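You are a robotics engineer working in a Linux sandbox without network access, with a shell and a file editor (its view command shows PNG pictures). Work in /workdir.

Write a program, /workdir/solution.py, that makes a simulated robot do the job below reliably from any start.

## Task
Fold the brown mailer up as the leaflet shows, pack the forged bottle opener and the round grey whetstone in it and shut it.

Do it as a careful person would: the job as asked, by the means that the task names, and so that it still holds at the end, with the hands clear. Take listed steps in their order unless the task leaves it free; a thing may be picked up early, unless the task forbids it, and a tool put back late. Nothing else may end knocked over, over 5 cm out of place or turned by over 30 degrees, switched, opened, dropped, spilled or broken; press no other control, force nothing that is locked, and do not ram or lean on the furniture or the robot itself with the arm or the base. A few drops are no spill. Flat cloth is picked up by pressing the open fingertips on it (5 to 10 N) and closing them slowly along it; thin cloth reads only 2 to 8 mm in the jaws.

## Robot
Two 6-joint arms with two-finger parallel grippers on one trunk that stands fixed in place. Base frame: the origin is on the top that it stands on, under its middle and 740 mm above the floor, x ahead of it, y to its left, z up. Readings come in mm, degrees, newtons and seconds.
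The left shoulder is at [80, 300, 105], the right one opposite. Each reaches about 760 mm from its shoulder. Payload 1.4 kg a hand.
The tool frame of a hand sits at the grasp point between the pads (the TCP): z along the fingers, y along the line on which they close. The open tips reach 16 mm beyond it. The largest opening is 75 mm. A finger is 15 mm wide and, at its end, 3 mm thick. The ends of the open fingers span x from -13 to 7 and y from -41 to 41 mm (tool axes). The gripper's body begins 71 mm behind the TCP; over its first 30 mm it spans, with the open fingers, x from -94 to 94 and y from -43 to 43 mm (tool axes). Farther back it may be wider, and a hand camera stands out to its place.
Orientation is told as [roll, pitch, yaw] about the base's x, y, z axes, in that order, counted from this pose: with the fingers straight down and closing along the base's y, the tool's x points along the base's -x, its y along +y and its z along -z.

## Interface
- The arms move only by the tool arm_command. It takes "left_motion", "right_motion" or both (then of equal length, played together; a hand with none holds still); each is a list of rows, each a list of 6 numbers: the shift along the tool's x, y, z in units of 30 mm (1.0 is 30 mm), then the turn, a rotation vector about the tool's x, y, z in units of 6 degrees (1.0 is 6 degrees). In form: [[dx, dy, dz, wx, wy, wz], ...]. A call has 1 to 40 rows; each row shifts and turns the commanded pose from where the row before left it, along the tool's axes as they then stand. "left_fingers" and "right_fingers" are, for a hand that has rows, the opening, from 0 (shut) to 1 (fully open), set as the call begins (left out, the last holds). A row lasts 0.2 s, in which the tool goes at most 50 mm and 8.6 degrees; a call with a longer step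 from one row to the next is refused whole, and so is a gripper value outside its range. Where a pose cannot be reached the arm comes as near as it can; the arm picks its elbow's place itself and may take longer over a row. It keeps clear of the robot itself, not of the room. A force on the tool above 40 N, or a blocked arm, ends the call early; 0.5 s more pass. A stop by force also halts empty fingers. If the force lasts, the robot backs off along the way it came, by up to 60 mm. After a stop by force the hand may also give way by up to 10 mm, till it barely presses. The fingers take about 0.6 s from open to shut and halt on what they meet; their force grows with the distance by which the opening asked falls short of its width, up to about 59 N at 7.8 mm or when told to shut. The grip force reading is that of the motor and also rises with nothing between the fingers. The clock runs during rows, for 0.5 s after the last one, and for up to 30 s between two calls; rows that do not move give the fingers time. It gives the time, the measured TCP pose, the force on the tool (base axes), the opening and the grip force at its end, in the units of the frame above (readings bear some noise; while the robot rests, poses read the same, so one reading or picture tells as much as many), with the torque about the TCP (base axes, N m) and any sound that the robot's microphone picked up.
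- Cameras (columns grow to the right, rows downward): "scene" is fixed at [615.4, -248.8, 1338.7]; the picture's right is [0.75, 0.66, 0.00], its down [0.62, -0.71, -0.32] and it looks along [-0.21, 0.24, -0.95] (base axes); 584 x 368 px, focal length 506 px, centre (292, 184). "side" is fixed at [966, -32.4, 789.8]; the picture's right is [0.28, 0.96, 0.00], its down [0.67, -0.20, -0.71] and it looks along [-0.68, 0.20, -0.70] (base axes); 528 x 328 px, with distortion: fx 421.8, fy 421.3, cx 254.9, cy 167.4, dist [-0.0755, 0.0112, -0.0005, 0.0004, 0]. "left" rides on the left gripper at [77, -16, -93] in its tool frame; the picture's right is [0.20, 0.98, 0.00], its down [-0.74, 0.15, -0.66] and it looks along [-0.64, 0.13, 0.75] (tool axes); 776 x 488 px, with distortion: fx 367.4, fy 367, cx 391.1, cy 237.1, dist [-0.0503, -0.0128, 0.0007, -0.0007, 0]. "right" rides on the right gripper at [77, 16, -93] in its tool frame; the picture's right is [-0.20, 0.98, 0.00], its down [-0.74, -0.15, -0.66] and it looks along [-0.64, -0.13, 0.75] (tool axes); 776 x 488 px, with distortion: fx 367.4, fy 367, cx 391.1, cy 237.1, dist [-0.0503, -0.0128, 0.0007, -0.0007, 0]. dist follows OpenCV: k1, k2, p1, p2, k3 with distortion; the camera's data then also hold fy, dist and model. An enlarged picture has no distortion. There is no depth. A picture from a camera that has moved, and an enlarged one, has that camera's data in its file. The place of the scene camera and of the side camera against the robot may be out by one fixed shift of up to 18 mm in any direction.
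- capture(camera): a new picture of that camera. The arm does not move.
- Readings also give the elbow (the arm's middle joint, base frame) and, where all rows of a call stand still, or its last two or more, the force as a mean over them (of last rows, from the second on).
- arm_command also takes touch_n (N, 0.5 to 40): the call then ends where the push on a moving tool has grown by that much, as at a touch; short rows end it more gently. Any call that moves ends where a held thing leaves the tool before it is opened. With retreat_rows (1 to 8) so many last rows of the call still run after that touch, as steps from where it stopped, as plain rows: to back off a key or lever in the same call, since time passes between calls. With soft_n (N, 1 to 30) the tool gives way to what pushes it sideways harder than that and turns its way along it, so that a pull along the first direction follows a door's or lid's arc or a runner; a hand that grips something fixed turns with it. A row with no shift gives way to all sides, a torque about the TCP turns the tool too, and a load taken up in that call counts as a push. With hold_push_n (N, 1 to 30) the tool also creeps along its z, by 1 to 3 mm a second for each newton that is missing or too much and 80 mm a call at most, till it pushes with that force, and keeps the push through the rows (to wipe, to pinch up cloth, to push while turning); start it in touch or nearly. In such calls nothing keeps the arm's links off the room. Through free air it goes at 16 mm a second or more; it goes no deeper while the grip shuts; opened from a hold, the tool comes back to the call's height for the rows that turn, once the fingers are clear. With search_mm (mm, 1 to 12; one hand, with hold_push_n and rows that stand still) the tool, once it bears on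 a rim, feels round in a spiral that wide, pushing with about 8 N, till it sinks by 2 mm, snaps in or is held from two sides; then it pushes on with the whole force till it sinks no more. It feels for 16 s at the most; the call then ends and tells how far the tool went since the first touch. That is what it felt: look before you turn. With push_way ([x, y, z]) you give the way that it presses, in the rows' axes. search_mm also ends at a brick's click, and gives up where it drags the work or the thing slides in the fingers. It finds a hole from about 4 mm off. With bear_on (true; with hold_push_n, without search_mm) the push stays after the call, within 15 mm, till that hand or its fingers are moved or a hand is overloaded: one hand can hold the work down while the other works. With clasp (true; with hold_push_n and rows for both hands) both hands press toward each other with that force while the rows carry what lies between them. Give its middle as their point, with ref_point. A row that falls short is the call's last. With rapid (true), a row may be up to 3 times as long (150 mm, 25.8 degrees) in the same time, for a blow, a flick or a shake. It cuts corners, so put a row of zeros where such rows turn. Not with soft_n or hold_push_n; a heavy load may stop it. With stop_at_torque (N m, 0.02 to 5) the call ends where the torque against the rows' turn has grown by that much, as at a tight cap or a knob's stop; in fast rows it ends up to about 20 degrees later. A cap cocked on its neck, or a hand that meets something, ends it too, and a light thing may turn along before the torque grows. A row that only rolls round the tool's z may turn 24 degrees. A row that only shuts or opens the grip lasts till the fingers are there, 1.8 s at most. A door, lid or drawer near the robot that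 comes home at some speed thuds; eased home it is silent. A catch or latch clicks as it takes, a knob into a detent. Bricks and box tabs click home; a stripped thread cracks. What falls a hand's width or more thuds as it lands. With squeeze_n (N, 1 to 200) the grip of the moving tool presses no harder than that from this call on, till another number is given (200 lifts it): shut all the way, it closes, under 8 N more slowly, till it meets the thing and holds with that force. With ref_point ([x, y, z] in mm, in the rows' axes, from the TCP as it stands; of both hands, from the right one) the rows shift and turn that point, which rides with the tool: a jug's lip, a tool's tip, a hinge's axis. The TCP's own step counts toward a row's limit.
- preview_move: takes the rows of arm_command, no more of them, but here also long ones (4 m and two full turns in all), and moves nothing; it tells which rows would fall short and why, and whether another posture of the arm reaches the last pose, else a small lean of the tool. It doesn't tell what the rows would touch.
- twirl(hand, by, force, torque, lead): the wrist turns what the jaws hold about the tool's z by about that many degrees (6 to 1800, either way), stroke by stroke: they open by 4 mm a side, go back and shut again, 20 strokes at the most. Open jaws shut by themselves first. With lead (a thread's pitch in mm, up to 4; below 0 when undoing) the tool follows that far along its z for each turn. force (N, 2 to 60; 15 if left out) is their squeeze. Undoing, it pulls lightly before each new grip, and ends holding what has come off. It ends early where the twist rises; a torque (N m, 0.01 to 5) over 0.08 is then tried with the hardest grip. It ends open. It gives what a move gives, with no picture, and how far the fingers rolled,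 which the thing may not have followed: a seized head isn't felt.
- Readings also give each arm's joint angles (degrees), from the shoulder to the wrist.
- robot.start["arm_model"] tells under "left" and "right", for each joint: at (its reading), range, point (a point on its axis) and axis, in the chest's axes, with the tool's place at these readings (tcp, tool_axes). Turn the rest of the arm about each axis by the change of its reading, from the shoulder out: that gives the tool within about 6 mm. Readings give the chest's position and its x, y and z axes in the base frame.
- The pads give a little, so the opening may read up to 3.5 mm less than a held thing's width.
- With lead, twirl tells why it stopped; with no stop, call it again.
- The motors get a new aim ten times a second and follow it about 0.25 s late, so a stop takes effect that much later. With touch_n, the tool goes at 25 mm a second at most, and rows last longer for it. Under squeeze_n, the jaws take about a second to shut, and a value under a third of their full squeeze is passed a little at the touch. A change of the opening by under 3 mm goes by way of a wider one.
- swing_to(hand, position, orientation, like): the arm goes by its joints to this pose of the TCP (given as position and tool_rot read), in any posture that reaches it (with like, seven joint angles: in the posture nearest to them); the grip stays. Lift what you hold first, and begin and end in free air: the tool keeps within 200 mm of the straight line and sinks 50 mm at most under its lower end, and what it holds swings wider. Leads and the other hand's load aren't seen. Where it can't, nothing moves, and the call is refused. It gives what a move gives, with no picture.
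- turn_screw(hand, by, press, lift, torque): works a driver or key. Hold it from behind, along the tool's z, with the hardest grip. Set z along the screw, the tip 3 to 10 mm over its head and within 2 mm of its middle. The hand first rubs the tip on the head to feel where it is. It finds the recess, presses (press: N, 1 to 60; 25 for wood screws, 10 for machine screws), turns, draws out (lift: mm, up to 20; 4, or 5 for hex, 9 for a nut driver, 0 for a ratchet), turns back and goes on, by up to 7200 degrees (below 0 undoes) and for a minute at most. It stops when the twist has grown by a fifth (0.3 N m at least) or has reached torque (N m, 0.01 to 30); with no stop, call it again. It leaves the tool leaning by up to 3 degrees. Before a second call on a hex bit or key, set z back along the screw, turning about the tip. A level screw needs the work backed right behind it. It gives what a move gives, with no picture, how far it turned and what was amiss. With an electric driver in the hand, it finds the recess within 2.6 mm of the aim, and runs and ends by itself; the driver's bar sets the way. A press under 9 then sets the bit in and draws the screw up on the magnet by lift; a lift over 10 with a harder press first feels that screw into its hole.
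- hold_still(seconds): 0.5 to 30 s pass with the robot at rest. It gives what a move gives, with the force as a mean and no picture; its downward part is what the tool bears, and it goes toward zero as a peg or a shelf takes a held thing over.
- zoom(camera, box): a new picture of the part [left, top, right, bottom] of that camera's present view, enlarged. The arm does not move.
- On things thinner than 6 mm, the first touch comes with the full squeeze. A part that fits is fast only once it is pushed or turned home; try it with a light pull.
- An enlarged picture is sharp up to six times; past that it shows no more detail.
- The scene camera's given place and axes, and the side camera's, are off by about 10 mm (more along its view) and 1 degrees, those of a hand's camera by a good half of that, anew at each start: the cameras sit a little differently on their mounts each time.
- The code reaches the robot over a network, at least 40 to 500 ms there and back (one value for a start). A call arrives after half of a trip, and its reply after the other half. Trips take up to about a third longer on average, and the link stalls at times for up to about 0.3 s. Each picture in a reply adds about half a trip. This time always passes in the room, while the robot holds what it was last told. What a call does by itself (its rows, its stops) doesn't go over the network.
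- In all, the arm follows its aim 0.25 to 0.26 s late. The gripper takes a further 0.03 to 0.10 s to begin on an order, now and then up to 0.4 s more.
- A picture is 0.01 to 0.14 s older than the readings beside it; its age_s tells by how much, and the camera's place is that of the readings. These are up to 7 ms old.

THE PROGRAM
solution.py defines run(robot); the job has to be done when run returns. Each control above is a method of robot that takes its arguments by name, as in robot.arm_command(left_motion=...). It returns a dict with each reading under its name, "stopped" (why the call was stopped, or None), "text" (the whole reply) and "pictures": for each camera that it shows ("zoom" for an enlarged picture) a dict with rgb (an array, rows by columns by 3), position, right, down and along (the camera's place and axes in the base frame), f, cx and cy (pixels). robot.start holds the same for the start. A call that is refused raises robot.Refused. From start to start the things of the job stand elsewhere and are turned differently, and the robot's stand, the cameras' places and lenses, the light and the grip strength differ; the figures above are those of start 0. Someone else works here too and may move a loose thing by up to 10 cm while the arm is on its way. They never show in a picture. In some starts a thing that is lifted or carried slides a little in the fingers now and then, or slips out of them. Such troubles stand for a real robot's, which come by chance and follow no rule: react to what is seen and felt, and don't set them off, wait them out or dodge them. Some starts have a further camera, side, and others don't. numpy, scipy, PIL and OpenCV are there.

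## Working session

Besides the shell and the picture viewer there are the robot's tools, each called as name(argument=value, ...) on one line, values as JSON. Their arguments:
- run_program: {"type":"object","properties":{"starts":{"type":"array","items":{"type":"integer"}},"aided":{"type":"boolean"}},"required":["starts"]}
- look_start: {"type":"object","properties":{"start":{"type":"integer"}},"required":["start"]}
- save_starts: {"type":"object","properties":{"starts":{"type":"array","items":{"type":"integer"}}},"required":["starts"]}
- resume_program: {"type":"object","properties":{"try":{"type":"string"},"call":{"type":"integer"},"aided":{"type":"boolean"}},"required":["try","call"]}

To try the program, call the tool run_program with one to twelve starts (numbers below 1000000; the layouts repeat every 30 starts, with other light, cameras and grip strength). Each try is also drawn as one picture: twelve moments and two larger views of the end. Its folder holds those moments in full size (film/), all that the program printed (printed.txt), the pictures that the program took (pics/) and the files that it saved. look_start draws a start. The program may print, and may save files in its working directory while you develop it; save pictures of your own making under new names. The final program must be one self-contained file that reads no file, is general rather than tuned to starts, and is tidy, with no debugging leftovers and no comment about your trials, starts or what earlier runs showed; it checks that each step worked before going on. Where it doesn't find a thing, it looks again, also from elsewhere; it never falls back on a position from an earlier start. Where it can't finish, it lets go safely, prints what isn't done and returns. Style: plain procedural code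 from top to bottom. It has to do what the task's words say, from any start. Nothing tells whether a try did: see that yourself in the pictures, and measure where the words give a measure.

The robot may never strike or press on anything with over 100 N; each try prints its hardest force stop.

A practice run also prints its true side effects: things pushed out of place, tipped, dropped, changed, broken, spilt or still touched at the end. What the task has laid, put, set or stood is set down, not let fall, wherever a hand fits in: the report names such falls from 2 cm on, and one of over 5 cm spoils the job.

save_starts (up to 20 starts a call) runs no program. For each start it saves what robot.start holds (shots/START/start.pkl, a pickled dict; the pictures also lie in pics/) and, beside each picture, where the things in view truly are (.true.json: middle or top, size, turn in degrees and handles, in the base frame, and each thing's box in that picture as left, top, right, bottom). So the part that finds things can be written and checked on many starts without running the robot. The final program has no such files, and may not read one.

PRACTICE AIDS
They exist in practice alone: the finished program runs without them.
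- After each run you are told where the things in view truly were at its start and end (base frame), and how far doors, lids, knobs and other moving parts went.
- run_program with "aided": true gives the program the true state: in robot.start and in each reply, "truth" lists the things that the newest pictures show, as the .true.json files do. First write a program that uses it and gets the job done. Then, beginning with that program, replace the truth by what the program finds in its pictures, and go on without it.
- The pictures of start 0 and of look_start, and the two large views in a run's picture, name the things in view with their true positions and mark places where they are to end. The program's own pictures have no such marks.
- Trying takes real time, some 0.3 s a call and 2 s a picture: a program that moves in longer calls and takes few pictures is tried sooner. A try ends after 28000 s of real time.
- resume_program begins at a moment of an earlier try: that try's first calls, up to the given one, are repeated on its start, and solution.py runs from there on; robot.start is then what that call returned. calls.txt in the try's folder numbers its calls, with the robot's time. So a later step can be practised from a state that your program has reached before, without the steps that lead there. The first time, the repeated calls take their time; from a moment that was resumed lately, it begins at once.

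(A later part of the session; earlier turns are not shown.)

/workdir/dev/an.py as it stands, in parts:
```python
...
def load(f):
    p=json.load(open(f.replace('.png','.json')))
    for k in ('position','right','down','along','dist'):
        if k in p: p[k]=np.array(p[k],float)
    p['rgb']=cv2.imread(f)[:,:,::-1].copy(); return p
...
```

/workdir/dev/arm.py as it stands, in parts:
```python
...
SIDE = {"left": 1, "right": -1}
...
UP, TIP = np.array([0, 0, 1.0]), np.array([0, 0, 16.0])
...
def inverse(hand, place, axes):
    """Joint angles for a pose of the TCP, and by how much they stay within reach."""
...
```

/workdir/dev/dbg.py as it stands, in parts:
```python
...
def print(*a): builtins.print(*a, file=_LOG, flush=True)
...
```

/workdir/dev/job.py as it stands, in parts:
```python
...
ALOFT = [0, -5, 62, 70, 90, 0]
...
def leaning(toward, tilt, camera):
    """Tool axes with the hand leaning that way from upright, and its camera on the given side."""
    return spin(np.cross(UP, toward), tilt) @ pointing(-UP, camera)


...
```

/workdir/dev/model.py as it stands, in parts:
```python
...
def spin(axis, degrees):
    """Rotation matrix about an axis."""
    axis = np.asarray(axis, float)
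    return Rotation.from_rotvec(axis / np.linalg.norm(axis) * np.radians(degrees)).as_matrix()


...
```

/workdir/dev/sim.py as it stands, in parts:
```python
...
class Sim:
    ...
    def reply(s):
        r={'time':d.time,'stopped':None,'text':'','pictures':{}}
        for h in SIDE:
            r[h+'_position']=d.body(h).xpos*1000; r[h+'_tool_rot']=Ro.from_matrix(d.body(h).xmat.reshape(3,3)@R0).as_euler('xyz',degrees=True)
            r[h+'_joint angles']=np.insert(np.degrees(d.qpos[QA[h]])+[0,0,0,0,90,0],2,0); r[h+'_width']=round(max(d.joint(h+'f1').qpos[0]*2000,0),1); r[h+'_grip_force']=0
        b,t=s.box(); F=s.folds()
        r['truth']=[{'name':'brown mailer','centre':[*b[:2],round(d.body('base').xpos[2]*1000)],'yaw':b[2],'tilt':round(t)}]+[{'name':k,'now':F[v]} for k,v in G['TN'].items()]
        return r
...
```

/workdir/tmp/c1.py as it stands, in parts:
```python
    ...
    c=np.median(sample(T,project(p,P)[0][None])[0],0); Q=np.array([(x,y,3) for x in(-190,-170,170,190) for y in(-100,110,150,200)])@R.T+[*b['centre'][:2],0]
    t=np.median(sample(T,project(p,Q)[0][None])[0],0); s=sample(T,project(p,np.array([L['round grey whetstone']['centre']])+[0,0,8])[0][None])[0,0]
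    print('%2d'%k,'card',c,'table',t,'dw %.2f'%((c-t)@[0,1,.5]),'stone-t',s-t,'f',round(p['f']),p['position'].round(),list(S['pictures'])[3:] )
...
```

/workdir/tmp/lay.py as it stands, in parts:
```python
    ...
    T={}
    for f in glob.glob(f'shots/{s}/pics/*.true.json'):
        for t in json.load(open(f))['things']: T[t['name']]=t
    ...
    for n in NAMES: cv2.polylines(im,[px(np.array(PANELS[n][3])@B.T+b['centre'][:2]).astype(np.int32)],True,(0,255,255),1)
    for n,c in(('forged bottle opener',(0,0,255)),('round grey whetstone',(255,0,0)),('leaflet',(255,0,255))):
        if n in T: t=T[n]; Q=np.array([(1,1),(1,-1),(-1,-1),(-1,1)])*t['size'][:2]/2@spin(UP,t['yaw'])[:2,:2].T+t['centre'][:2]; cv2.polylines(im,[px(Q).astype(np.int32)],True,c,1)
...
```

View /workdir/runs/056_start26/film.png

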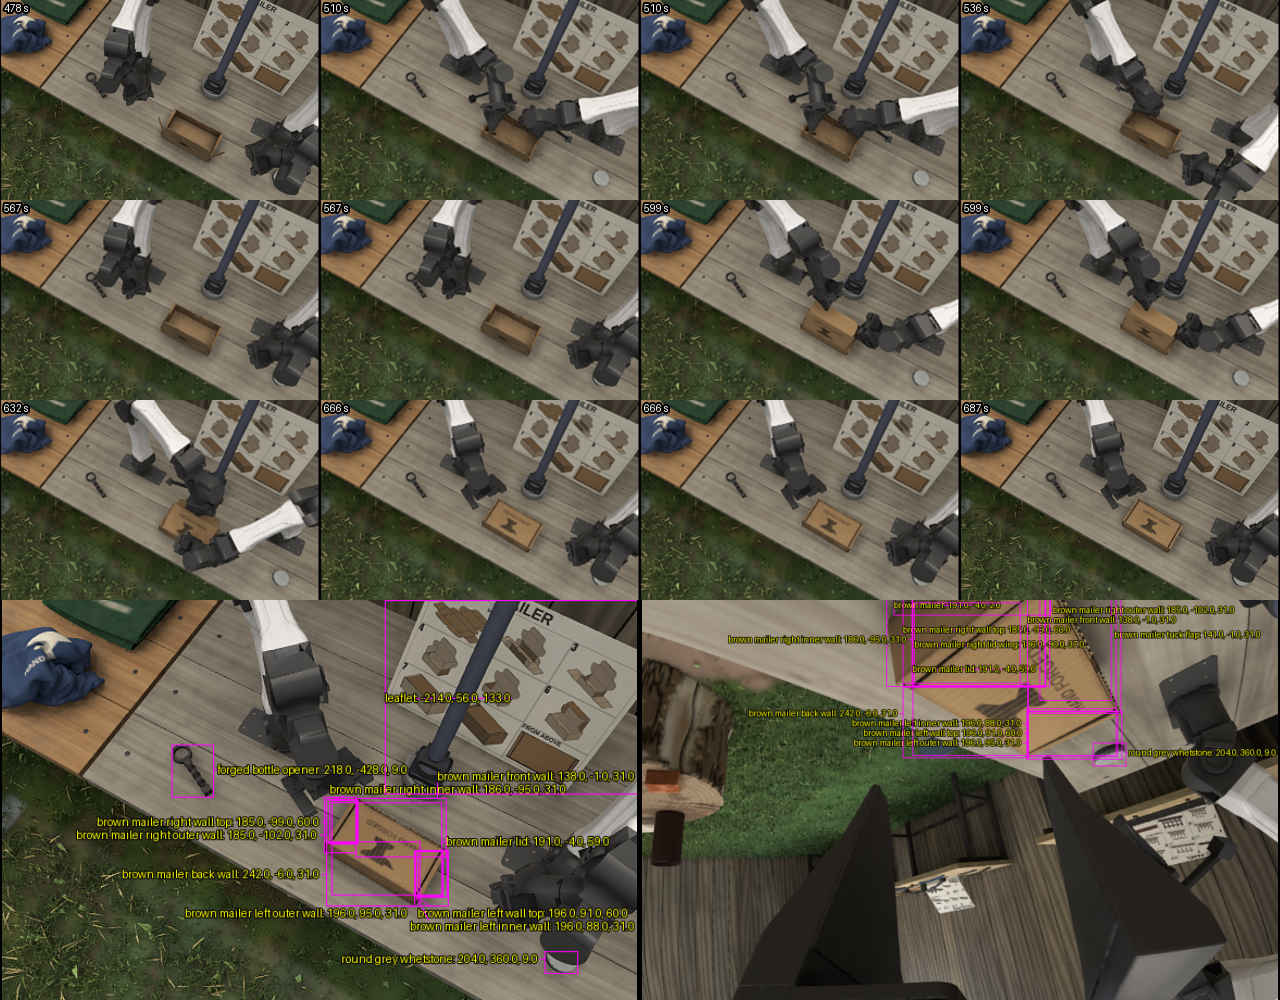

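```bash
cd /workdir; cat dev/model.py; cat dev/fit.py; cat runs/056_start26/printed.txt | head; ls shots | tr '\n' ' '; ls shots/0 shots/0/pics
```

```text
import numpy as np
import cv2
from scipy.optimize import least_squares
from scipy.spatial.transform import Rotation


def spin(axis, degrees):
    """Rotation matrix about an axis."""
    axis = np.asarray(axis, float)
    return Rotation.from_rotvec(axis / np.linalg.norm(axis) * np.radians(degrees)).as_matrix()


def unit(v):
    v = np.asarray(v, float)
    return v / np.linalg.norm(v)


def mirrored(half):
    """A whole outline from its half on the +x side."""
    return half + [(-x, y) for x, y in reversed(half)]


# The mailer's cut, lying flat: x along the box, y toward the lid. A panel has a
# parent, a point on its crease, the way it lies from that crease, and an outline.
CARD = 3.0
PANELS = {
    "base": (None, (0, 0), (0, 1), mirrored([(98.3, -52.5), (98.3, 52.5)])),
    "front": ("base", (0, -52.5), (0, -1), mirrored([(95.2, -111.1), (95.2, -52.5)])),
    "back": ("base", (0, 52.5), (0, 1), mirrored([(95.2, 52.5), (95.2, 111.4)])),
    "lid": ("back", (0, 111.4), (0, 1), mirrored([(87.6, 111.4), (87.6, 213.3)])),
    "tuck": ("lid", (0, 213.3), (0, 1), mirrored(
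        [(82.4, 213.3), (82.4, 245), (80.4, 254), (74.5, 261.5), (61.5, 265.5)])),
}
EAR = [(95.2, 55.5), (139.7, 55.8), (142.9, 58.9), (142.9, 93.2), (118.2, 107.5), (95.2, 109)]
for tag, sx in (("+", 1), ("-", -1)):
    for name, parent, crease, outline in (
            ("front ear", "front", 95.2, [(x, -y) for x, y in reversed(EAR)]),
            ("back ear", "back", 95.2, EAR),
            ("outer", "base", 98.3, [(98.3, -53.4), (157.4, -53.5), (157.4, 53.5), (98.3, 53.4)]),
            ("top", "outer" + tag, 157.4, [(157.4, -49.6), (164.1, -49.3), (164.1, 49.3), (157.4, 49.6)]),
            ("inner", "top" + tag, 164.1, [(164.1, -49.3), (220.5, -46.5), (220.5, 46.5), (164.1, 49.3)]),
            ("wing", "lid", 87.6, [(87.6, 114), (96.5, 115.3), (111.4, 124.2), (124.8, 138.6),
                                   (136.6, 157.1), (136.7, 188.3), (87.6, 206.1)])):
        PANELS[name + tag] = (parent, (sx * crease, 0), (sx, 0), [(sx * x, y) for x, y in outline][::sx])
NAMES = list(PANELS)
SLOTS = [[(sx * 89.2, sy * 16.5), (sx * 94, sy * 16.5), (sx * 94, sy * 38.5), (sx * 89.2, sy * 38.5)][::-sx * sy]
         for sx in (1, -1) for sy in (1, -1)]
NOTCH = [(-10.8 * np.cos(a), -111.1 + 10.8 * np.sin(a)) for a in np.linspace(0.1, np.pi - 0.1, 6)]


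def panel_frames(folds):
    """Each panel's turn and shift from the flat cut, for fold angles in degrees."""
    turns, shifts = np.tile(np.eye(3), (len(NAMES), 1, 1)), np.zeros((len(NAMES), 3))
    for i, name in enumerate(NAMES[1:], 1):
        parent, (px, py), (dx, dy), _ = PANELS[name]
        j, a = NAMES.index(parent), np.radians(folds.get(name, 0.0))
        k = np.array([[0, 0, -dx], [0, 0, -dy], [dx, dy, 0.0]])
        turn = np.eye(3) + np.sin(a) * k + (1 - np.cos(a)) * k @ k
        pivot = np.array([px, py, CARD / 2])
        turns[i], shifts[i] = turns[j] @ turn, shifts[j] + turns[j] @ (pivot - turn @ pivot)
    return turns, shifts


def inside(name, xy, margin=0.0):
    """Which flat points lie within a panel's outline."""
    a = np.array(PANELS[name][3], float)
    e = np.roll(a, -1, 0) - a
    n = np.stack([e[:, 1], -e[:, 0]], 1) / np.linalg.norm(e, axis=1)[:, None]
    return np.all(xy @ n.T - np.sum(a * n, 1) < margin, axis=-1)


def edge_samples(step):
    """Points along cut edges and creases: panel, place, outward normal, panel beyond a crease or -1."""
    rows = []
    loops = [(i, PANELS[name][3] + PANELS[name][3][:1]) for i, name in enumerate(NAMES)]
    loops += [(0, slot + slot[:1]) for slot in SLOTS] + [(1, NOTCH)]
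    for i, loop in loops:
        joined = [j for j, other in enumerate(NAMES) if PANELS[other][0] == NAMES[i] or PANELS[NAMES[i]][0] == other]
        for a, b in zip(np.array(loop[:-1], float), np.array(loop[1:], float)):
            length = np.linalg.norm(b - a)
            normal = np.array([b[1] - a[1], a[0] - b[0]]) / length
            count = int(round(length / step))
            for t in (np.arange(count) + 0.5) / max(count, 1):
                p = a + t * (b - a)
                beyond = [j for j in joined if inside(NAMES[j], p + 0.7 * normal)]
                if NAMES[i] != "front" or loop is NOTCH or p[1] > -110 or abs(p[0]) > 12:
                    rows.append((i, *p, *normal, beyond[0] if beyond else -1))
    rows = np.array(rows)
    return rows[:, 0].astype(int), rows[:, 1:3], rows[:, 3:5], rows[:, 5].astype(int)


def project(pic, points):
    """Pixels of points, and their depths."""
    d = (np.asarray(points, float) - pic["position"]) @ np.stack([pic["right"], pic["down"], pic["along"]], 1)
    z = np.maximum(d[..., 2], 1e-3)
    x, y = d[..., 0] / z, d[..., 1] / z
    if "dist" in pic:
        k1, k2, p1, p2, k3 = pic["dist"]
        r2 = np.minimum(x * x + y * y, 2.2)
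        k = 1 + r2 * (k1 + r2 * (k2 + r2 * k3))
        x, y = x * k + 2 * p1 * x * y + p2 * (r2 + 2 * x * x), y * k + p1 * (r2 + 2 * y * y) + 2 * p2 * x * y
    return np.stack([pic["cx"] + pic["f"] * x, pic["cy"] + pic.get("fy", pic["f"]) * y], -1), d[..., 2]


def rays(pic, pixels):
    """Directions in which pixels look."""
    k = np.array([[pic["f"], 0, pic["cx"]], [0, pic.get("fy", pic["f"]), pic["cy"]], [0, 0, 1]], float)
    xy = cv2.undistortPoints(np.asarray(pixels, float).reshape(-1, 1, 2), k, np.asarray(pic.get("dist", np.zeros(5)), float))[:, 0]
    return xy[:, :1] * pic["right"] + xy[:, 1:] * pic["down"] + pic["along"]


def moved(pic, turn, shift, about):
    """The picture with its camera turned about a point and shifted."""
    out = dict(pic)
    out["position"] = about + turn @ (pic["position"] - about) + shift
    for key in ("right", "down", "along"):
        out[key] = turn @ pic[key]
    return out


def sample(image, uv):
    """Values of an image at pixels of any shape."""
    flat = uv.reshape(-1, uv.shape[-2], 2).astype(np.float32)
    out = cv2.remap(image, flat[..., 0], flat[..., 1], cv2.INTER_LINEAR, borderMode=cv2.BORDER_REPLICATE)
    return out.reshape(uv.shape[:-1] + image.shape[2:])


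def tint(rgb):
    """Log brightness and two log colour ratios."""
    g = np.log(rgb.astype(np.float32) + 6)
    return np.stack([g.mean(-1), g[..., 0] - g[..., 1], g[..., 1] - g[..., 2]], -1)


EDGES = edge_samples(4.0)


def hidden(eye, points, own, turns, shifts):
    """Which points (box frame) lie behind some panel other than their own."""
    out = np.zeros(len(points), bool)
    for i, name in enumerate(NAMES):
        e, p = (eye - shifts[i]) @ turns[i], (points - shifts[i]) @ turns[i]
        for level in (0.4, CARD - 0.4):
            t = (level - e[2]) / np.where(np.abs(p[:, 2] - e[2]) < 1e-6, 1e-6, p[:, 2] - e[2])
            hit = e[:2] + t[:, None] * (p[:, :2] - e[:2])
            out |= (own != i) & (t > 0) & (t < 1) & inside(name, hit, 0.3) & (np.abs(p[:, 2] - level) > 2)
    return out


def outlines(eye, folds):
    """The edges that show from a place: panel, point and outward normal in the flat cut, and kind
    (0 a rim, 1 a flat crease, 2 a bent one)."""
    panel, xy, normal, beyond = EDGES
    turns, shifts = panel_frames(folds)
    eyes = np.einsum("nji,nj->ni", turns, eye - shifts)
    inner = eyes[:, 2] > CARD / 2
    bend = np.array([folds.get(name, 0.0) for name in NAMES])[np.maximum(panel, beyond)] * (beyond >= 0)
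    mitre = CARD / 2 * np.tan(np.radians(np.minimum(bend, 100)) / 2) * np.where(inner[panel], -1, 1)
    near = np.c_[xy + normal * mitre[:, None], CARD * inner[panel]]
    alike = inner[panel] == inner[beyond]
    kind = np.where((beyond >= 0) & alike, 1 + (np.abs(bend) > 20), 0)
    keep = (beyond < 0) | alike | ~inner[panel]
    sight = eyes[panel] - near
    thick = (beyond < 0) & (np.sum(sight[:, :2] * normal, 1) > 0.3 * np.linalg.norm(sight, axis=1))
    far = near * [1, 1, -1] + [0, 0, CARD]
    panel, flat, normal, kind = (np.concatenate([a[keep], b[thick]]) for a, b in ((panel, panel), (near, far), (normal, normal), (kind, kind)))
    shown = ~hidden(eye, np.einsum("nij,nj->ni", turns[panel], flat) + shifts[panel], panel, turns, shifts)
    return panel[shown], flat[shown], normal[shown], kind[shown]


def fit_edges(pic, colour, block, folds, keys, about, spread, x, reaches):
    """Draws the model onto the nearest edges; x holds the camera's turn and shift and the changes of the named folds."""
    height, width = colour.shape[:2]

    def guess(x):
        turn = Rotation.from_rotvec(np.radians(x[:3])).as_matrix()
        return moved(pic, turn, x[3:6], about), {**folds, **{k: folds.get(k, 0) + d for k, d in zip(keys, x[6:])}}

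    def place(x, flat, index):
        cam, f = guess(x)
        turns, shifts = panel_frames(f)
        return project(cam, np.einsum("nij,nj->ni", turns[index], flat) + shifts[index])

    brown = None
    for reach in reaches:
        cam, f = guess(x)
        panel, flat, normal, kind = outlines(cam["position"], f)
        uv, depth = place(x, flat, panel)
        along = place(x, flat + np.c_[-normal[:, 1], normal[:, 0], 0 * depth], panel)[0] - uv
        inward = place(x, flat - np.c_[normal, 0 * depth], panel)[0] - uv
        across = np.stack([along[:, 1], -along[:, 0]], 1) / (np.linalg.norm(along, axis=1)[:, None] + 1e-9)
        across *= -np.sign(np.sum(across * inward, 1))[:, None]
        scale = -np.sum(across * inward, 1)
        ok = (depth > 30) & (uv[:, 0] > 3) & (uv[:, 0] < width - 4) & (uv[:, 1] > 3) & (uv[:, 1] < height - 4)
        ok &= (scale > 0.05 * pic["f"] / np.maximum(depth, 1)) & (sample(block, np.clip(uv, -9, 2000)[None])[0] == 0)
        if ok.sum() < 12:
            return None
        index, flat, uv, across, scale, kind = panel[ok], flat[ok], uv[ok], across[ok], scale[ok], kind[ok, None]
        steps = np.arange(-reach - 8, reach + 8.1, 1.0)
        line = sample(colour, uv[:, None] + across[:, None] * steps[None, :, None])
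        if brown is None or reach < 20:
            within = sample(colour, (uv - across * np.minimum(8 * scale, 25)[:, None])[None])[0]
            warm = within[within[:, 1] > 0.02]
            if len(warm) < 8:
                return None
            warm = warm[warm[:, 1] + warm[:, 2] >= np.percentile(warm[:, 1] + warm[:, 2], 40)]
            brown = np.median(warm, 0)
        like = np.clip(1.3 - np.hypot((line[..., 1] - brown[1]) / 0.16, (line[..., 2] - brown[2]) / 0.22), 0, 1)
        like *= np.clip((line[..., 0] - brown[0] + 1.3) / 0.4, 0, 1)
        n = 2 * reach + 1

        def mean(a, lo, hi):
            return np.mean([a[:, 8 + k:8 + k + n] for k in range(lo, hi + 1)], 0)

        wide = 7 if reach > 15 else 3
        card_in, card_out = mean(like, -wide, -1), mean(like, 1, wide)
        jump = mean(line, 1, 1) - mean(line, -1, -1)
        sharp = np.sqrt(jump[..., 0] ** 2 + 2 * jump[..., 1] ** 2 + 2 * jump[..., 2] ** 2)
        valley = np.minimum(mean(line[..., 0], -8, -5), mean(line[..., 0], 5, 8)) - mean(line[..., 0], -1, 1)
        rim = np.clip(card_in - card_out, 0, 1) if reach > 15 else np.minimum(sharp * 4, 1 + sharp / 4) * card_in
        crease = np.where(kind == 2, np.minimum(sharp * 6, 1 + sharp / 4), np.clip(valley * 12, 0, 2)) * card_in * card_out
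        score, offsets = np.where(kind == 0, rim, crease), steps[8:8 + n]
        best = np.argmax(score * np.exp(-0.5 * (offsets / reach) ** 2), 1)
        rows = np.arange(len(best))
        a, b, c = (score[rows, np.clip(best + k, 0, n - 1)] for k in (-1, 0, 1))
        found = offsets[best] + np.clip(0.5 * (a - c) / np.minimum(a - 2 * b + c, -1e-6), -0.5, 0.5)
        weight = np.clip((b - 0.2) / 0.5, 0, 1) * (best > 0) * (best < n - 1) * np.where(kind[:, 0] == 0, 1.0, 0.25)
        target = uv + across * found[:, None]
        for tight in (0.6, 0.35, 0.25):
            now = place(x, flat, index)[0]
            miss = np.sum((target - now) * across, 1)
            slope = np.stack([np.sum((place(x + 0.05 * e, flat, index)[0] - now) * across, 1) / 0.05 for e in np.eye(len(x))], 1)
            noise = max(tight * reach, 1.0)
            w = weight / (1 + (miss / noise) ** 2) ** 2 / (2.5 * noise) ** 2
            info = slope.T @ (slope * w[:, None]) + np.diag(1 / spread ** 2)
            x = x + np.linalg.solve(info, slope.T @ (w * miss) - x / spread ** 2)
    cam, f = guess(x)
    good = (np.abs(miss) < 1.5) & (weight > 0.1)
    return {"camera": cam, "folds": f, "change": x, "cover": np.linalg.inv(info), "sd": np.sqrt(np.diag(np.linalg.inv(info))), "good": int(good.sum()),
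            "merit": good.sum() - 0.3 * (~good).sum() - 2 * np.sum((x / spread) ** 2), "share": good.mean(), "seen": np.bincount(index, minlength=len(NAMES)),
            "hits": np.bincount(index[good], minlength=len(NAMES)), "marks": (now, good)}


def fit_view(pic, folds, loose, turn_sd, shift_sd, about, reaches, block):
    """Fits a camera (given in the box's frame) and the loose folds {name: spread} to a picture, from several first guesses."""
    colour = tint(cv2.GaussianBlur(pic["rgb"], (0, 0), 0.8))
    spread = np.concatenate([np.broadcast_to(turn_sd, 3), np.broadcast_to(shift_sd, 3), list(loose.values())])
    fits, steps = [], np.diag(spread)

    def attempt(x, reaches):
        fit = fit_edges(pic, colour, block, folds, list(loose), about, spread, x, reaches)
        fits.extend([fit] if fit else [])
        return max(fits, key=lambda fit: fit["merit"], default=None)

    best = attempt(0 * spread, reaches)
    if best is None or best["share"] < 0.8:
        for step in (steps[3], -steps[3], steps[4], -steps[4]):
            best = attempt(step, reaches)
    if best is not None and best["share"] < 0.8:
        for step in np.r_[steps[6:], -steps[6:]]:
            best = attempt(best["change"] + step, (12, 6, 4, 3))
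    return best
0 10 12 13 14 15 16 17 18 19 2 20 21 22 23 24 25 26 27 28 3 30 31 35 4 41 6 7 8 9 shots/0:
pics
start.pkl

shots/0/pics:
000_left.json
000_left.png
000_left.true.json
000_right.json
000_right.png
000_right.true.json
000_scene.json
000_scene.png
000_scene.true.json
000_side.json
000_side.png
000_side.true.json
```

```bash
cd /workdir; cat > tmp/things.py <<'E'
import sys,json,glob,os,cv2,numpy as np
sys.path.insert(0,'dev'); from util import *
S=sorted(map(int,os.listdir('shots')))
rows=[];names=set()
for s in S:
    T={}
    for f in glob.glob(f'shots/{s}/pics/*.true.json'):
        j=json.load(open(f)); j=j if isinstance(j,list) else j.get('things',j)
        for t in j: T[t['name']]=t; names.add(t['name'])
    p=load(f'shots/{s}/pics/000_scene.png')
    g=lambda n:(np.round(T[n]['centre'][:2]).astype(int).tolist(),T[n]['yaw']) if n in T else None
    print(s,'box',g('brown mailer'),'op',g('forged bottle opener'),'st',g('round grey whetstone'),'lf',g('leaflet'),'side' if os.path.exists(f'shots/{s}/pics/000_side.png') else '', 'cam',p['position'].round().astype(int))
    im=p['rgb'][:,:,::-1].copy(); cv2.putText(im,str(s),(4,24),0,.9,(0,255,255),2); rows.append(cv2.resize(im,(438,276),interpolation=cv2.INTER_AREA))
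print([n for n in names if 'mailer' not in n]); print(T['forged bottle opener'],T['round grey whetstone'])
for k in range(2):
    R=rows[16*k:16*k+16]; R+=[R[0]*0]*(16-len(R)); cv2.imwrite(f'tmp/sc{k}.png',np.vstack([np.hstack(R[i:i+4]) for i in range(0,16,4)]))
E
python3 tmp/things.py
```

```text
0 box ([356, 37], 20.0) op ([63, -116], -3.0) st ([494, 295], 43.0) lf ([288, 508], 28.0) side cam [ 615 -249 1339]
2 box ([375, 115], 79.0) op ([114, -110], 117.0) st ([602, 342], -89.0) lf ([359, 562], 32.0) side cam [ 509   19 1069]
3 box ([362, 213], 75.0) op ([224, -74], -151.0) st ([612, 291], -126.0) lf None side cam [ 558 -157 1020]
4 box ([171, -89], 83.0) op ([152, -447], 9.0) st ([24, 115], 121.0) lf None side cam [ 410   66 1008]
6 box ([234, 378], -75.0) op ([413, 656], 22.0) st ([62, 95], -84.0) lf ([348, -7], -146.0) side cam [ 411   31 1109]
7 box ([328, 0], 33.0) op ([111, -176], -59.0) st ([532, 331], -74.0) lf ([281, 509], 28.0) side cam [ 363 -282 1396]
8 box ([461, 159], 38.0) op ([163, -116], -122.0) st ([681, 385], 21.0) lf ([281, 515], 28.0) side cam [ 546   35 1102]
9 box ([398, 142], 10.0) op ([176, -64], 61.0) st ([644, 386], -168.0) lf ([269, 511], 42.0) side cam [ 237  406 1074]
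10 box ([395, 111], 63.0) op ([168, 24], -69.0) st ([652, 352], 17.0) lf ([389, 589], 30.0) side cam [ 303  347 1153]
12 box ([401, 96], 72.0) op ([184, -88], 12.0) st ([621, 354], -30.0) lf ([362, 529], 26.0) side cam [ 442  114 1101]
13 box ([399, 119], 68.0) op ([159, -190], -161.0) st ([631, 230], 73.0) lf ([307, 572], 29.0) side cam [ 318  192 1095]
14 box ([406, 73], 26.0) op ([61, -53], 45.0) st ([652, 276], -3.0) lf ([396, 588], 59.0) side cam [ 248   92 1138]
15 box ([394, 160], 73.0) op ([173, -46], 122.0) st ([584, 440], -143.0) lf ([268, 588], 43.0) side cam [ 666    2 1421]
16 box ([193, 226], 93.0) op ([180, -188], -104.0) st ([81, 469], 105.0) lf None side cam [ 422  181 1017]
17 box ([186, 3], 74.0) op ([228, -311], -116.0) st ([188, 446], -30.0) lf None side cam [ 345  -16 1102]
18 box ([133, -148], 7.0) op ([215, -399], -2.0) st ([150, 164], -168.0) lf None side cam [ 402  -89 1041]
19 box ([313, 119], -96.0) op ([209, -138], 3.0) st ([703, 391], -40.0) lf None side cam [ 606 -177 1042]
20 box ([213, 68], 165.0) op ([20, -147], 89.0) st ([482, 346], -72.0) lf ([238, 552], 47.0) side cam [ 673 -137 1428]
21 box ([210, -157], 102.0) op ([47, -572], -84.0) st ([169, 132], -23.0) lf None side cam [ 331  149 1047]
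22 box ([405, 160], 46.0) op ([181, -115], -111.0) st ([496, 382], 129.0) lf None side cam [ 573  105 1025]
23 box ([358, 116], 22.0) op ([153, -24], 120.0) st ([680, 334], 178.0) lf ([369, 616], 48.0) side cam [ 625   79 1106]
24 box ([369, 148], 116.0) op ([166, -114], 142.0) st ([588, 267], -44.0) lf None side cam [ 774  271 1044]
25 box ([344, -461], 63.0) op ([-6, -162], -120.0) st ([471, -649], -4.0) lf None side cam [ 682 -432 1063]
26 box ([181, 28], 66.0) op ([218, -428], -115.0) st ([204, 360], 132.0) lf None side cam [ 521   36 1017]
27 box ([214, 145], 97.0) op ([207, -113], 154.0) st ([52, 494], 24.0) lf None side cam [ 458  146 1031]
28 box ([217, -16], 111.0) op ([267, -305], 65.0) st ([241, 286], -154.0) lf None side cam [530  90 968]
30 box ([356, 37], 20.0) op ([63, -116], -3.0) st ([494, 295], 43.0) lf ([288, 508], 28.0) side cam [ 333 -286  991]
31 box ([319, 193], 92.0) op ([277, -117], -133.0) st ([605, 325], 26.0) lf ([260, 577], 39.0) side cam [ 504  -41 1080]
35 box ([401, 87], 63.0) op ([151, -169], 68.0) st ([581, 455], 81.0) lf ([358, 576], 35.0) side cam [ 448  -95 1125]
41 box ([404, 100], 67.0) op ([126, -35], -125.0) st ([508, 405], 149.0) lf ([312, 566], 44.0) side cam [ 565  275 1080]
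['forged bottle opener', 'round grey whetstone', 'leaflet']
{'name': 'forged bottle opener', 'centre': [126.0, -35.0, 9.0], 'size': [133.0, 42.0, 17.0], 'yaw': -125.0, 'tilt': 0, 'foot_top_z': [0.0, 17.0]} {'name': 'round grey whetstone', 'centre': [508.0, 405.0, 9.0], 'size': [55.0, 55.0, 17.0], 'yaw': 149.0, 'tilt': 0, 'foot_top_z': [0.0, 17.0]}
```

View /workdir/tmp/sc0.png

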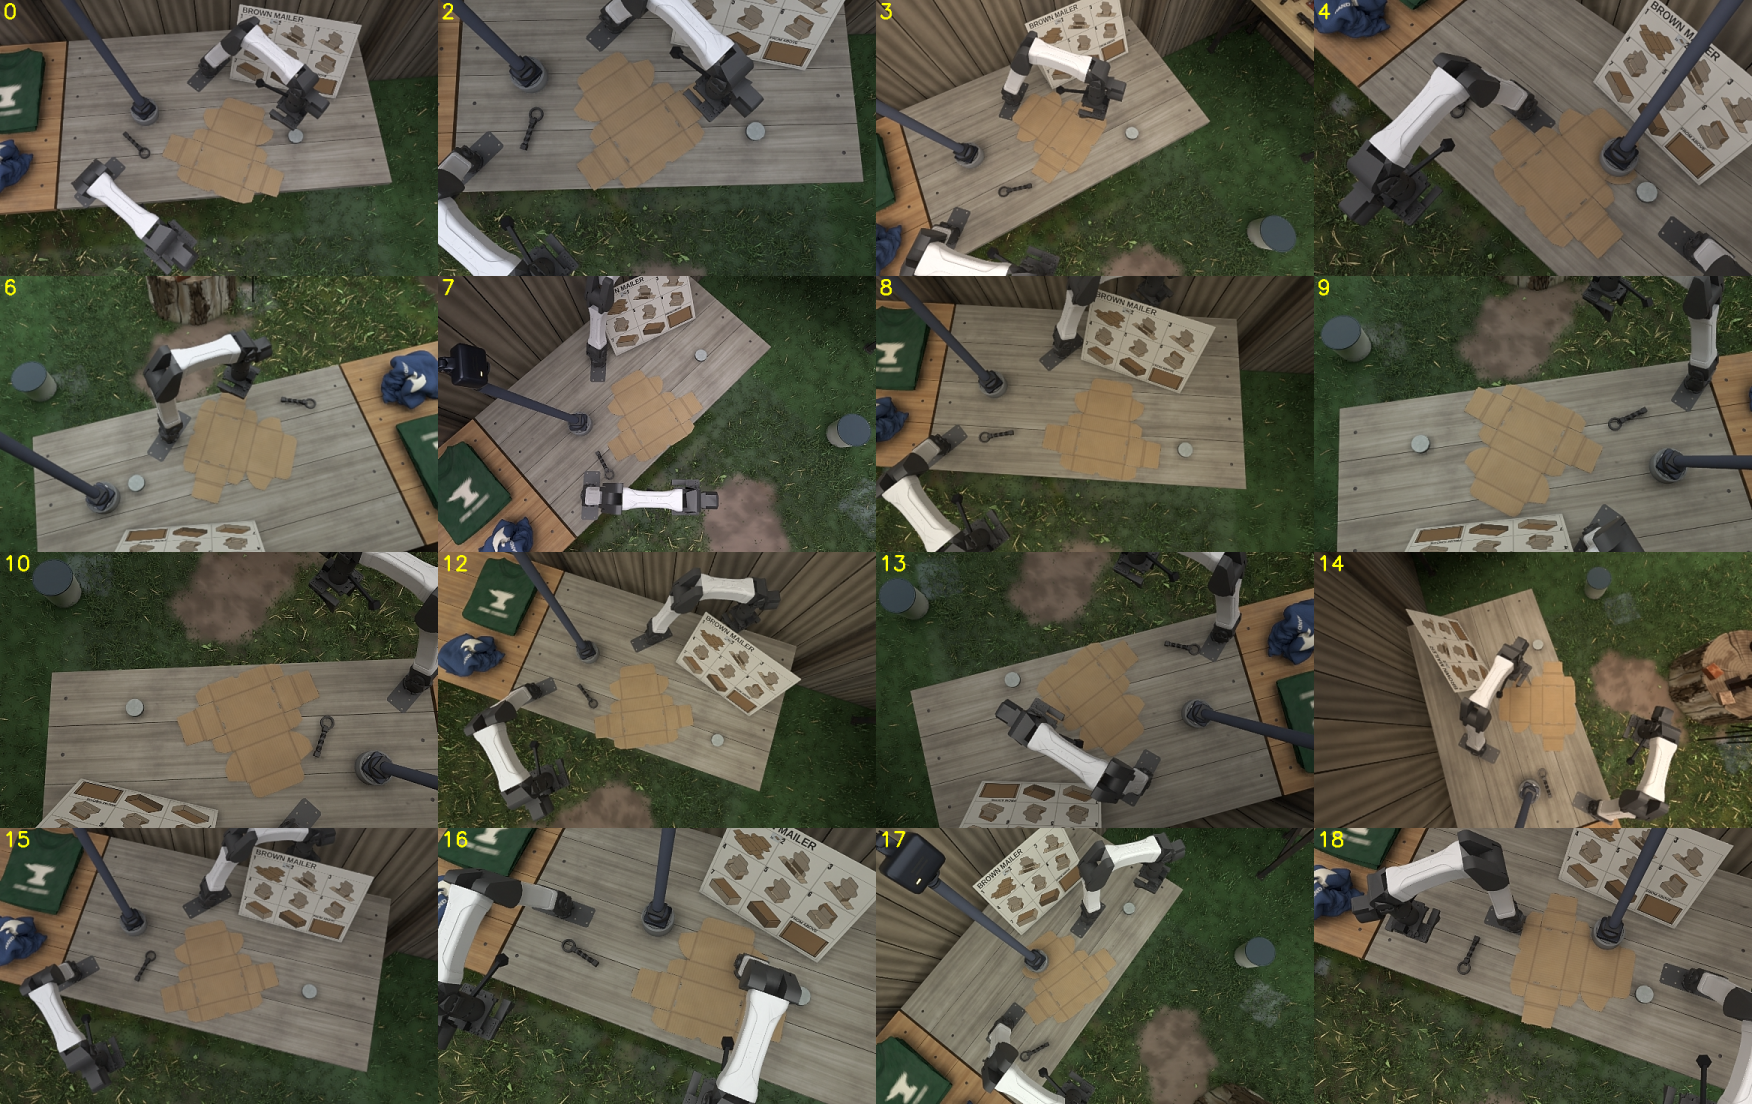

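View /workdir/tmp/sc1.png

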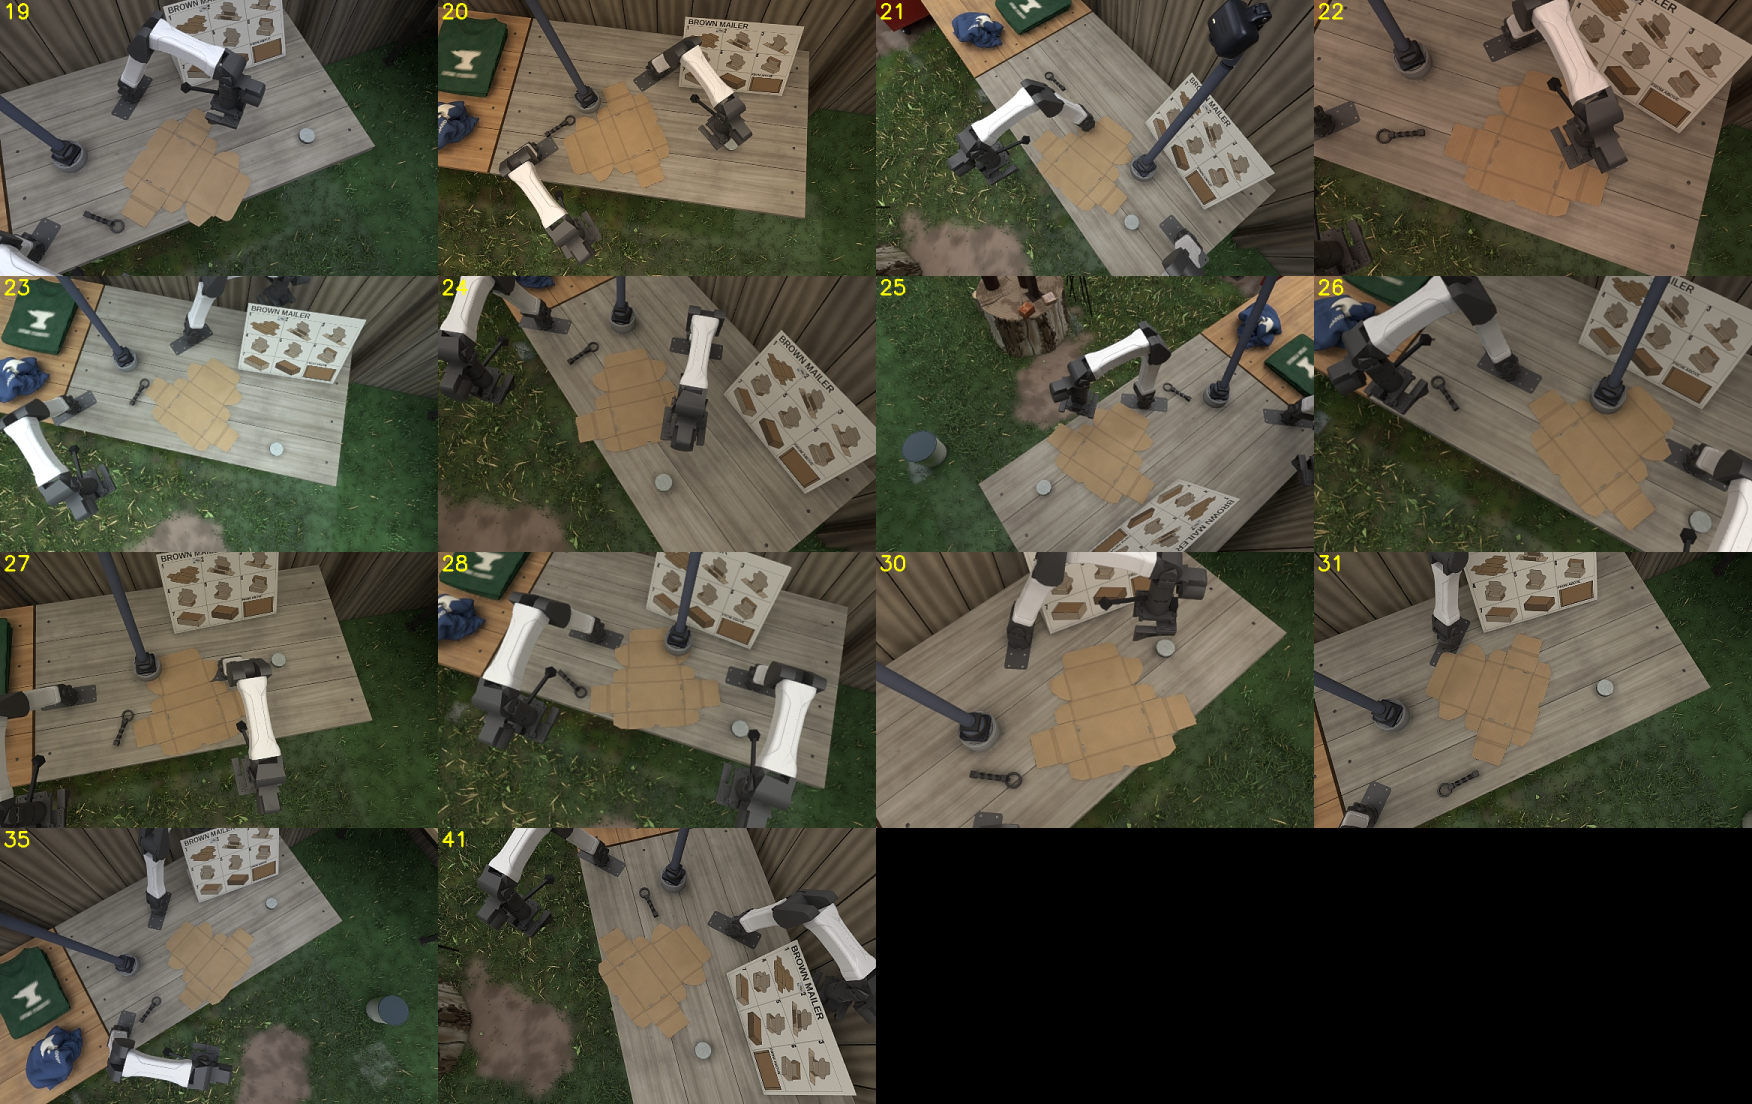

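```bash
cd /workdir; cat dev/selfc.py; cat dev/opt.py; grep -l preview_move dev/*.py; grep -h -i -m3 "would fall\|fall short\|falls short" runs/*/log.txt runs/*/printed.txt 2>/dev/null | cut -c1-420 | awk 'NR%5==1' | head -6
```

```text
"""margin to the controller's own-body check, from a capsule fit to previews"""
import pickle,numpy as np
def make(G):
    about,SIDE,UPPER,FORE,WRIST,TOOL,FB=[G[k] for k in('about','SIDE','UPPER','FORE','WRIST','TOOL','FORE_BEND')]
    x=pickle.load(open('/workdir/tmp/caps.pkl','rb')); N='base plate link1 upper fore wrist wmotor motor railA railB fingA fingB cam stalk post pole'.split(); Lk=[0,0,1,2,3,4,4,6,6,6,6,6,6,6,-1,-1]
    hand=N[5:14]; mov=N[4:14]
    PB=[((h,a),(h,b)) for h in SIDE for a in hand for b in N[:4]]+[((h,a),(h,b)) for h in SIDE for a in mov for b in N[14:]]+[(('right',a),('left',b)) for a in mov for b in mov]
    ix=lambda k:N.index(k[1])+(16 if k[0]=='right' else 0); I=np.array([[ix(a),ix(b)] for a,b in PB]); r=np.r_[x[:,6],x[:,6]]
    def ends(hand,q):
        s,q=SIDE[hand],np.radians(q); a,b,c=q[1],q[1]+q[2]-FB,q[1]+q[2]+q[3]; sw=about(2,-s*q[0]); o=np.array([60,300*s,105.]); sh=o+sw@[20,0,0]
        Ra,Rb,Rc=sw@about(1,a),sw@about(1,b),sw@about(1,c); el=sh+Ra[:,2]*UPPER; w1=el+Rb[:,2]*FORE; w2=w1+Rc[:,2]*WRIST; Ry=Rc@about(0,-s*(q[4]-np.pi/2)); Rt=Ry@about(2,-s*q[5]); M=np.diag([1,-s,1.])
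        F=[(o,M),(o,sw@M),(sh,Ra@M),(w1,Rb@M),(w2,Rc@M),(w2,Ry@M),(w2+Rt@TOOL,Rt@M),(np.zeros(3),M)]
        return np.array([[F[l][0]+F[l][1]@p[k:k+3] for k in(0,3)] for l,p in zip(Lk,x)])
    def margin(ql,qr):
        E=np.r_[ends('left',ql),ends('right',qr)]; a,b,c,d=E[I[:,0],0],E[I[:,0],1],E[I[:,1],0],E[I[:,1],1]
        u,v,w=b-a,d-c,a-c; A,B,C,D,Ee=[np.sum(p*q,-1) for p,q in((u,u),(u,v),(v,v),(u,w),(v,w))]
        s=np.clip((B*Ee-C*D)/(A*C-B*B+1e-9),0,1); t=np.clip((B*s+Ee)/(C+1e-9),0,1); s=np.clip((B*t-D)/(A+1e-9),0,1)
        m=np.linalg.norm(w+s[:,None]*u-t[:,None]*v,axis=-1)-r[I[:,0]]-r[I[:,1]]; i=m.argmin()
        return m[i],'%s %s/%s %s'%(*PB[i][0],*PB[i][1])
    return margin
"""search for hand orientations (right hand; the left is its mirror)"""
exec(open('/workdir/dev/clear.py').read())
import sys; sys.path.insert(0,'/workdir/dev'); import selfc; M=selfc.make(globals())
from scipy.optimize import differential_evolution
_P={}
def pts(w):
    if w not in _P:
        H=hand_points('right',w); rng=np.random.default_rng(0); P=[];L=[]
        for k,v in H.items():
            n={'f':450,'r':350,'m':120,'c':160}[k[0]]; v=v[rng.permutation(len(v))[:n]] if k[0]!='f' else np.r_[v[v[:,2]>-20][::3],v[v[:,2]<=-20][rng.permutation((v[:,2]<=-20).sum())[:n]]]
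            P.append(v); L+=[k]*len(v)
        _P[w]=np.vstack(P),np.array(L)
    return _P[w]
def qof(hand,place,A,point=TIP):
    c,F=box_frame(); return inverse(hand,c+F@(place-A@point),F@A)
def rate(st,A,other=None,why=False):
    P,L=pts(st.get('w',0)); point=st.get('point',TIP); Q=(P-point)@A.T+st['at']; s=16-P[:,2]; need=1+.11*s; ok=s>=st.get('skip',12); out={}
    if 'T' not in st: st['T']=panel_frames(st['folds'])
    T,S=st['T']; i=np.argmin((Q[:,2]/need)[ok]); out[L[ok][i]+'/table']=(Q[:,2]/need)[ok][i]; hits=0
    for j,n in enumerate(NAMES):
        if n in st.get('free',()): continue
        q=(Q-S[j])@T[j]; m=ok&(abs(q[:,2]-1.5)<1.5+2*need)&inside(n,q[:,:2],30)
        if n in st.get('pads',()): m&=np.char.str_len(L)!=3; m|=ok&(L=='cam')&(abs(q[:,2]-1.5)<30)
        if m.any():
            r=pdist(n,q[m])/need[m]; i=r.argmin(); hits+=(r<.5).sum(); out[L[m][i]+'/'+n]=r[i]
    q,room=qof('right',st['at'],A,point); out['reach']=room/6; m=M(np.array(ALOFT,float) if other is None else other,q); out['self '+m[1]]=m[0]/12
    if why: return ' '.join('%s=%.1f'%kv for kv in sorted(out.items(),key=lambda t:t[1])[:3])
    v=np.minimum(list(out.values()),2); return v.min()-.003*hits+.03*(v-2).sum()
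def search(stations,other=None,vary=False,bounds=((-20,62),(-45,30),(-90,150)),iters=18):
    ts=np.linspace(0,1,len(stations))
    def ori(x,t): return posed(1,*(x[:3]+t*(x[3:]-x[:3]) if vary else x))
    f=lambda x:-min(rate(st,ori(x,t),other) for st,t in zip(stations,ts))+(1e-3*abs(x[3:]-x[:3]).sum() if vary else 0)
    r=differential_evolution(f,list(bounds)*(2 if vary else 1),popsize=10,maxiter=iters,seed=1,polish=False,tol=0); print('best %.2f'%-r.fun,r.x.round())
    for st,t in zip(stations,ts): print('   ',st['at'],rate(st,ori(r.x,t),other,True))
    return r.x
def mirror_q(at,A,point=TIP): return qof('right',np.array(at,float),A,point)[0]
def face(name,folds,x,y,off=3): state['folds']={}; return on_panel(name,folds,x,y,off)[0]
dev/e1.py
dev/e13.py
dev/e14.py
30 0 0 3 right hand would fall short: row 15, 16, 17, 18, 19, 20, 21 (row 15: the arm would meet the robot's body; short by 4.0 mm and 0.0 degrees; no clear posture reaches the last pose from here; it does with the tool turned by [-29.0, 8.0, 0.0] degrees about the base axes) 0.35074377059936523
base right hand would fall short: row 31, 32, 33 (row 31: the arm would meet the robot's body; short by 5.0 mm and 0.0 degrees; no clear posture reaches the last pose from here; it does with the tool turned by [-4.0, 13.0, 6.0] degrees about the base axes)
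```

```bash
cd /workdir; cat > tmp/g1.py <<'E'
import json,glob,os
exec(open('/workdir/dev/opt.py').read())
os.chdir('/workdir')
A0=np.array(ALOFT,float)
def opts(p,dirs,tilts):
    out=[]
    for h in SIDE:
        for d in dirs:
            v=spin(UP,d)@X
            for t in tilts:
                A=leaning(v,t,v); rs=[];ms=[]
                for up in (0,70):
                    q,room=inverse(h,np.r_[p,3+up]-A@TIP,A); rs.append(room); m=M(q,A0) if h=='left' else M(A0,q); ms.append(m)
                out.append((min(min(rs)*3,min(ms)[0]),h[0],int(d%360),t,round(min(rs)),round(min(ms)[0]),min(ms)[1]))
    return sorted(out,reverse=True)
for s in sorted(map(int,os.listdir('shots'))):
    T={}
    for f in glob.glob(f'shots/{s}/pics/*.true.json'):
        j=json.load(open(f)); j=j if isinstance(j,list) else j.get('things',j)
        for t in j: T[t['name']]=t
    o=T['forged bottle opener']; st=T['round grey whetstone']
    a=opts(o['centre'][:2],[o['yaw'],o['yaw']+180],(10,25))
    L=[x for x in a if x[1]=='l'][0]; R=[x for x in a if x[1]=='r'][0]
    b=opts(st['centre'][:2],range(0,360,20),(15,25,35))
    print(s,o['centre'][:2],'L',L[2:6],'R',R[2:6],R[6][6:] if R[5]<25 else '','| stone',b[0][1:6],max(x[0] for x in b if x[3]==25).round())
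E
python3 tmp/g1.py
```

```text
0 [63.0, -116.0] L (177, 10, 11, 25) R (177, 10, 17, 22) fingB/right plate | stone ('l', 180, 35, 59, 184) 129.0
2 [114.0, -110.0] L (117, 10, 20, 24) R (297, 10, 25, 43)  | stone ('l', 180, 35, 48, 184) 33.0
3 [224.0, -74.0] L (29, 10, 12, 77) R (209, 10, 29, 103)  | stone ('l', 180, 35, 47, 184) 10.0
4 [152.0, -447.0] L (9, 25, -250, 61) R (189, 10, 20, 49)  | stone ('l', 160, 25, 16, 25) 25.0
6 [413.0, 656.0] L (202, 25, 31, 184) R (202, 25, -462, 107)  | stone ('l', 40, 25, 29, 31) 31.0
7 [111.0, -176.0] L (121, 25, 35, 36) R (301, 10, 17, -14) fingA/right plate | stone ('l', 180, 35, 57, 184) 117.0
8 [163.0, -116.0] L (58, 25, 32, 96) R (238, 10, 28, 34)  | stone ('l', 180, 35, -21, 184) -197.0
9 [176.0, -64.0] L (61, 25, 36, 86) R (241, 10, 30, 70)  | stone ('l', 180, 35, 13, 184) -96.0
10 [168.0, 24.0] L (111, 10, 30, 69) R (291, 25, 40, 68)  | stone ('l', 180, 35, 10, 184) -106.0
12 [184.0, -88.0] L (192, 10, 13, 91) R (192, 10, 27, 78)  | stone ('l', 180, 35, 38, 184) -22.0
13 [159.0, -190.0] L (19, 25, -12, 65) R (199, 10, 22, 17) cam/right plate | stone ('l', 180, 35, 27, 184) -54.0
14 [61.0, -53.0] L (45, 25, 37, -14) R (225, 25, 35, -9) fingA/right post | stone ('l', 180, 35, 12, 184) -100.0
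15 [173.0, -46.0] L (122, 10, 26, 65) R (302, 25, 33, 75)  | stone ('l', 200, 35, 48, 184) 36.0
16 [180.0, -188.0] L (76, 25, 29, 88) R (256, 25, 21, 8) cam/right link1 | stone ('l', 300, 15, 25, 30) 22.0
17 [228.0, -311.0] L (64, 25, -89, 65) R (244, 10, 19, 47)  | stone ('l', 280, 15, 25, 69) 64.0
18 [215.0, -399.0] L (178, 25, -201, 60) R (178, 10, 25, 18) cam/right link1 | stone ('r', 300, 35, 43, 98) 88.0
19 [209.0, -138.0] L (183, 25, 10, 89) R (183, 10, 26, 79)  | stone ('l', 180, 35, -42, 184) -260.0
20 [20.0, -147.0] L (89, 10, 14, -1) R (269, 10, 24, 6) stalk/right link1 | stone ('l', 180, 35, 59, 184) 131.0
21 [47.0, -572.0] L (96, 25, -298, 3) R (96, 10, 30, 77)  | stone ('r', 300, 35, 43, 106) 98.0
22 [181.0, -115.0] L (69, 25, 36, 104) R (249, 10, 29, 43)  | stone ('l', 200, 35, 58, 184) 125.0
23 [153.0, -24.0] L (120, 10, 28, 58) R (300, 25, 36, 51)  | stone ('l', 180, 35, -15, 184) -179.0
24 [166.0, -114.0] L (142, 10, 17, 62) R (322, 10, 20, 64)  | stone ('l', 180, 35, 50, 184) 72.0
25 [-6.0, -162.0] L (60, 10, 9, 19) R (240, 10, 19, 2) fingB/right plate | stone ('r', 140, 35, 49, 184) 45.0
26 [218.0, -428.0] L (65, 25, -190, 83) R (65, 10, 21, 76)  | stone ('l', 240, 15, 23, 40) 35.0
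27 [207.0, -113.0] L (154, 25, 32, 67) R (154, 10, 22, 97)  | stone ('l', 300, 15, 29, 46) 40.0
28 [267.0, -305.0] L (65, 25, -96, 42) R (245, 25, 24, 75)  | stone ('l', 220, 15, 25, 64) 54.0
30 [63.0, -116.0] L (177, 10, 11, 25) R (177, 10, 17, 22) fingB/right plate | stone ('l', 180, 35, 59, 184) 129.0
31 [277.0, -117.0] L (47, 25, 11, 71) R (227, 10, 30, 106)  | stone ('l', 180, 35, 48, 184) 28.0
35 [151.0, -169.0] L (68, 25, 32, 85) R (248, 10, 24, -18) cam/right link1 | stone ('l', 200, 35, 48, 184) 33.0
41 [126.0, -35.0] L (55, 25, 37, 31) R (235, 10, 29, 34)  | stone ('l', 200, 35, 57, 184) 121.0
```

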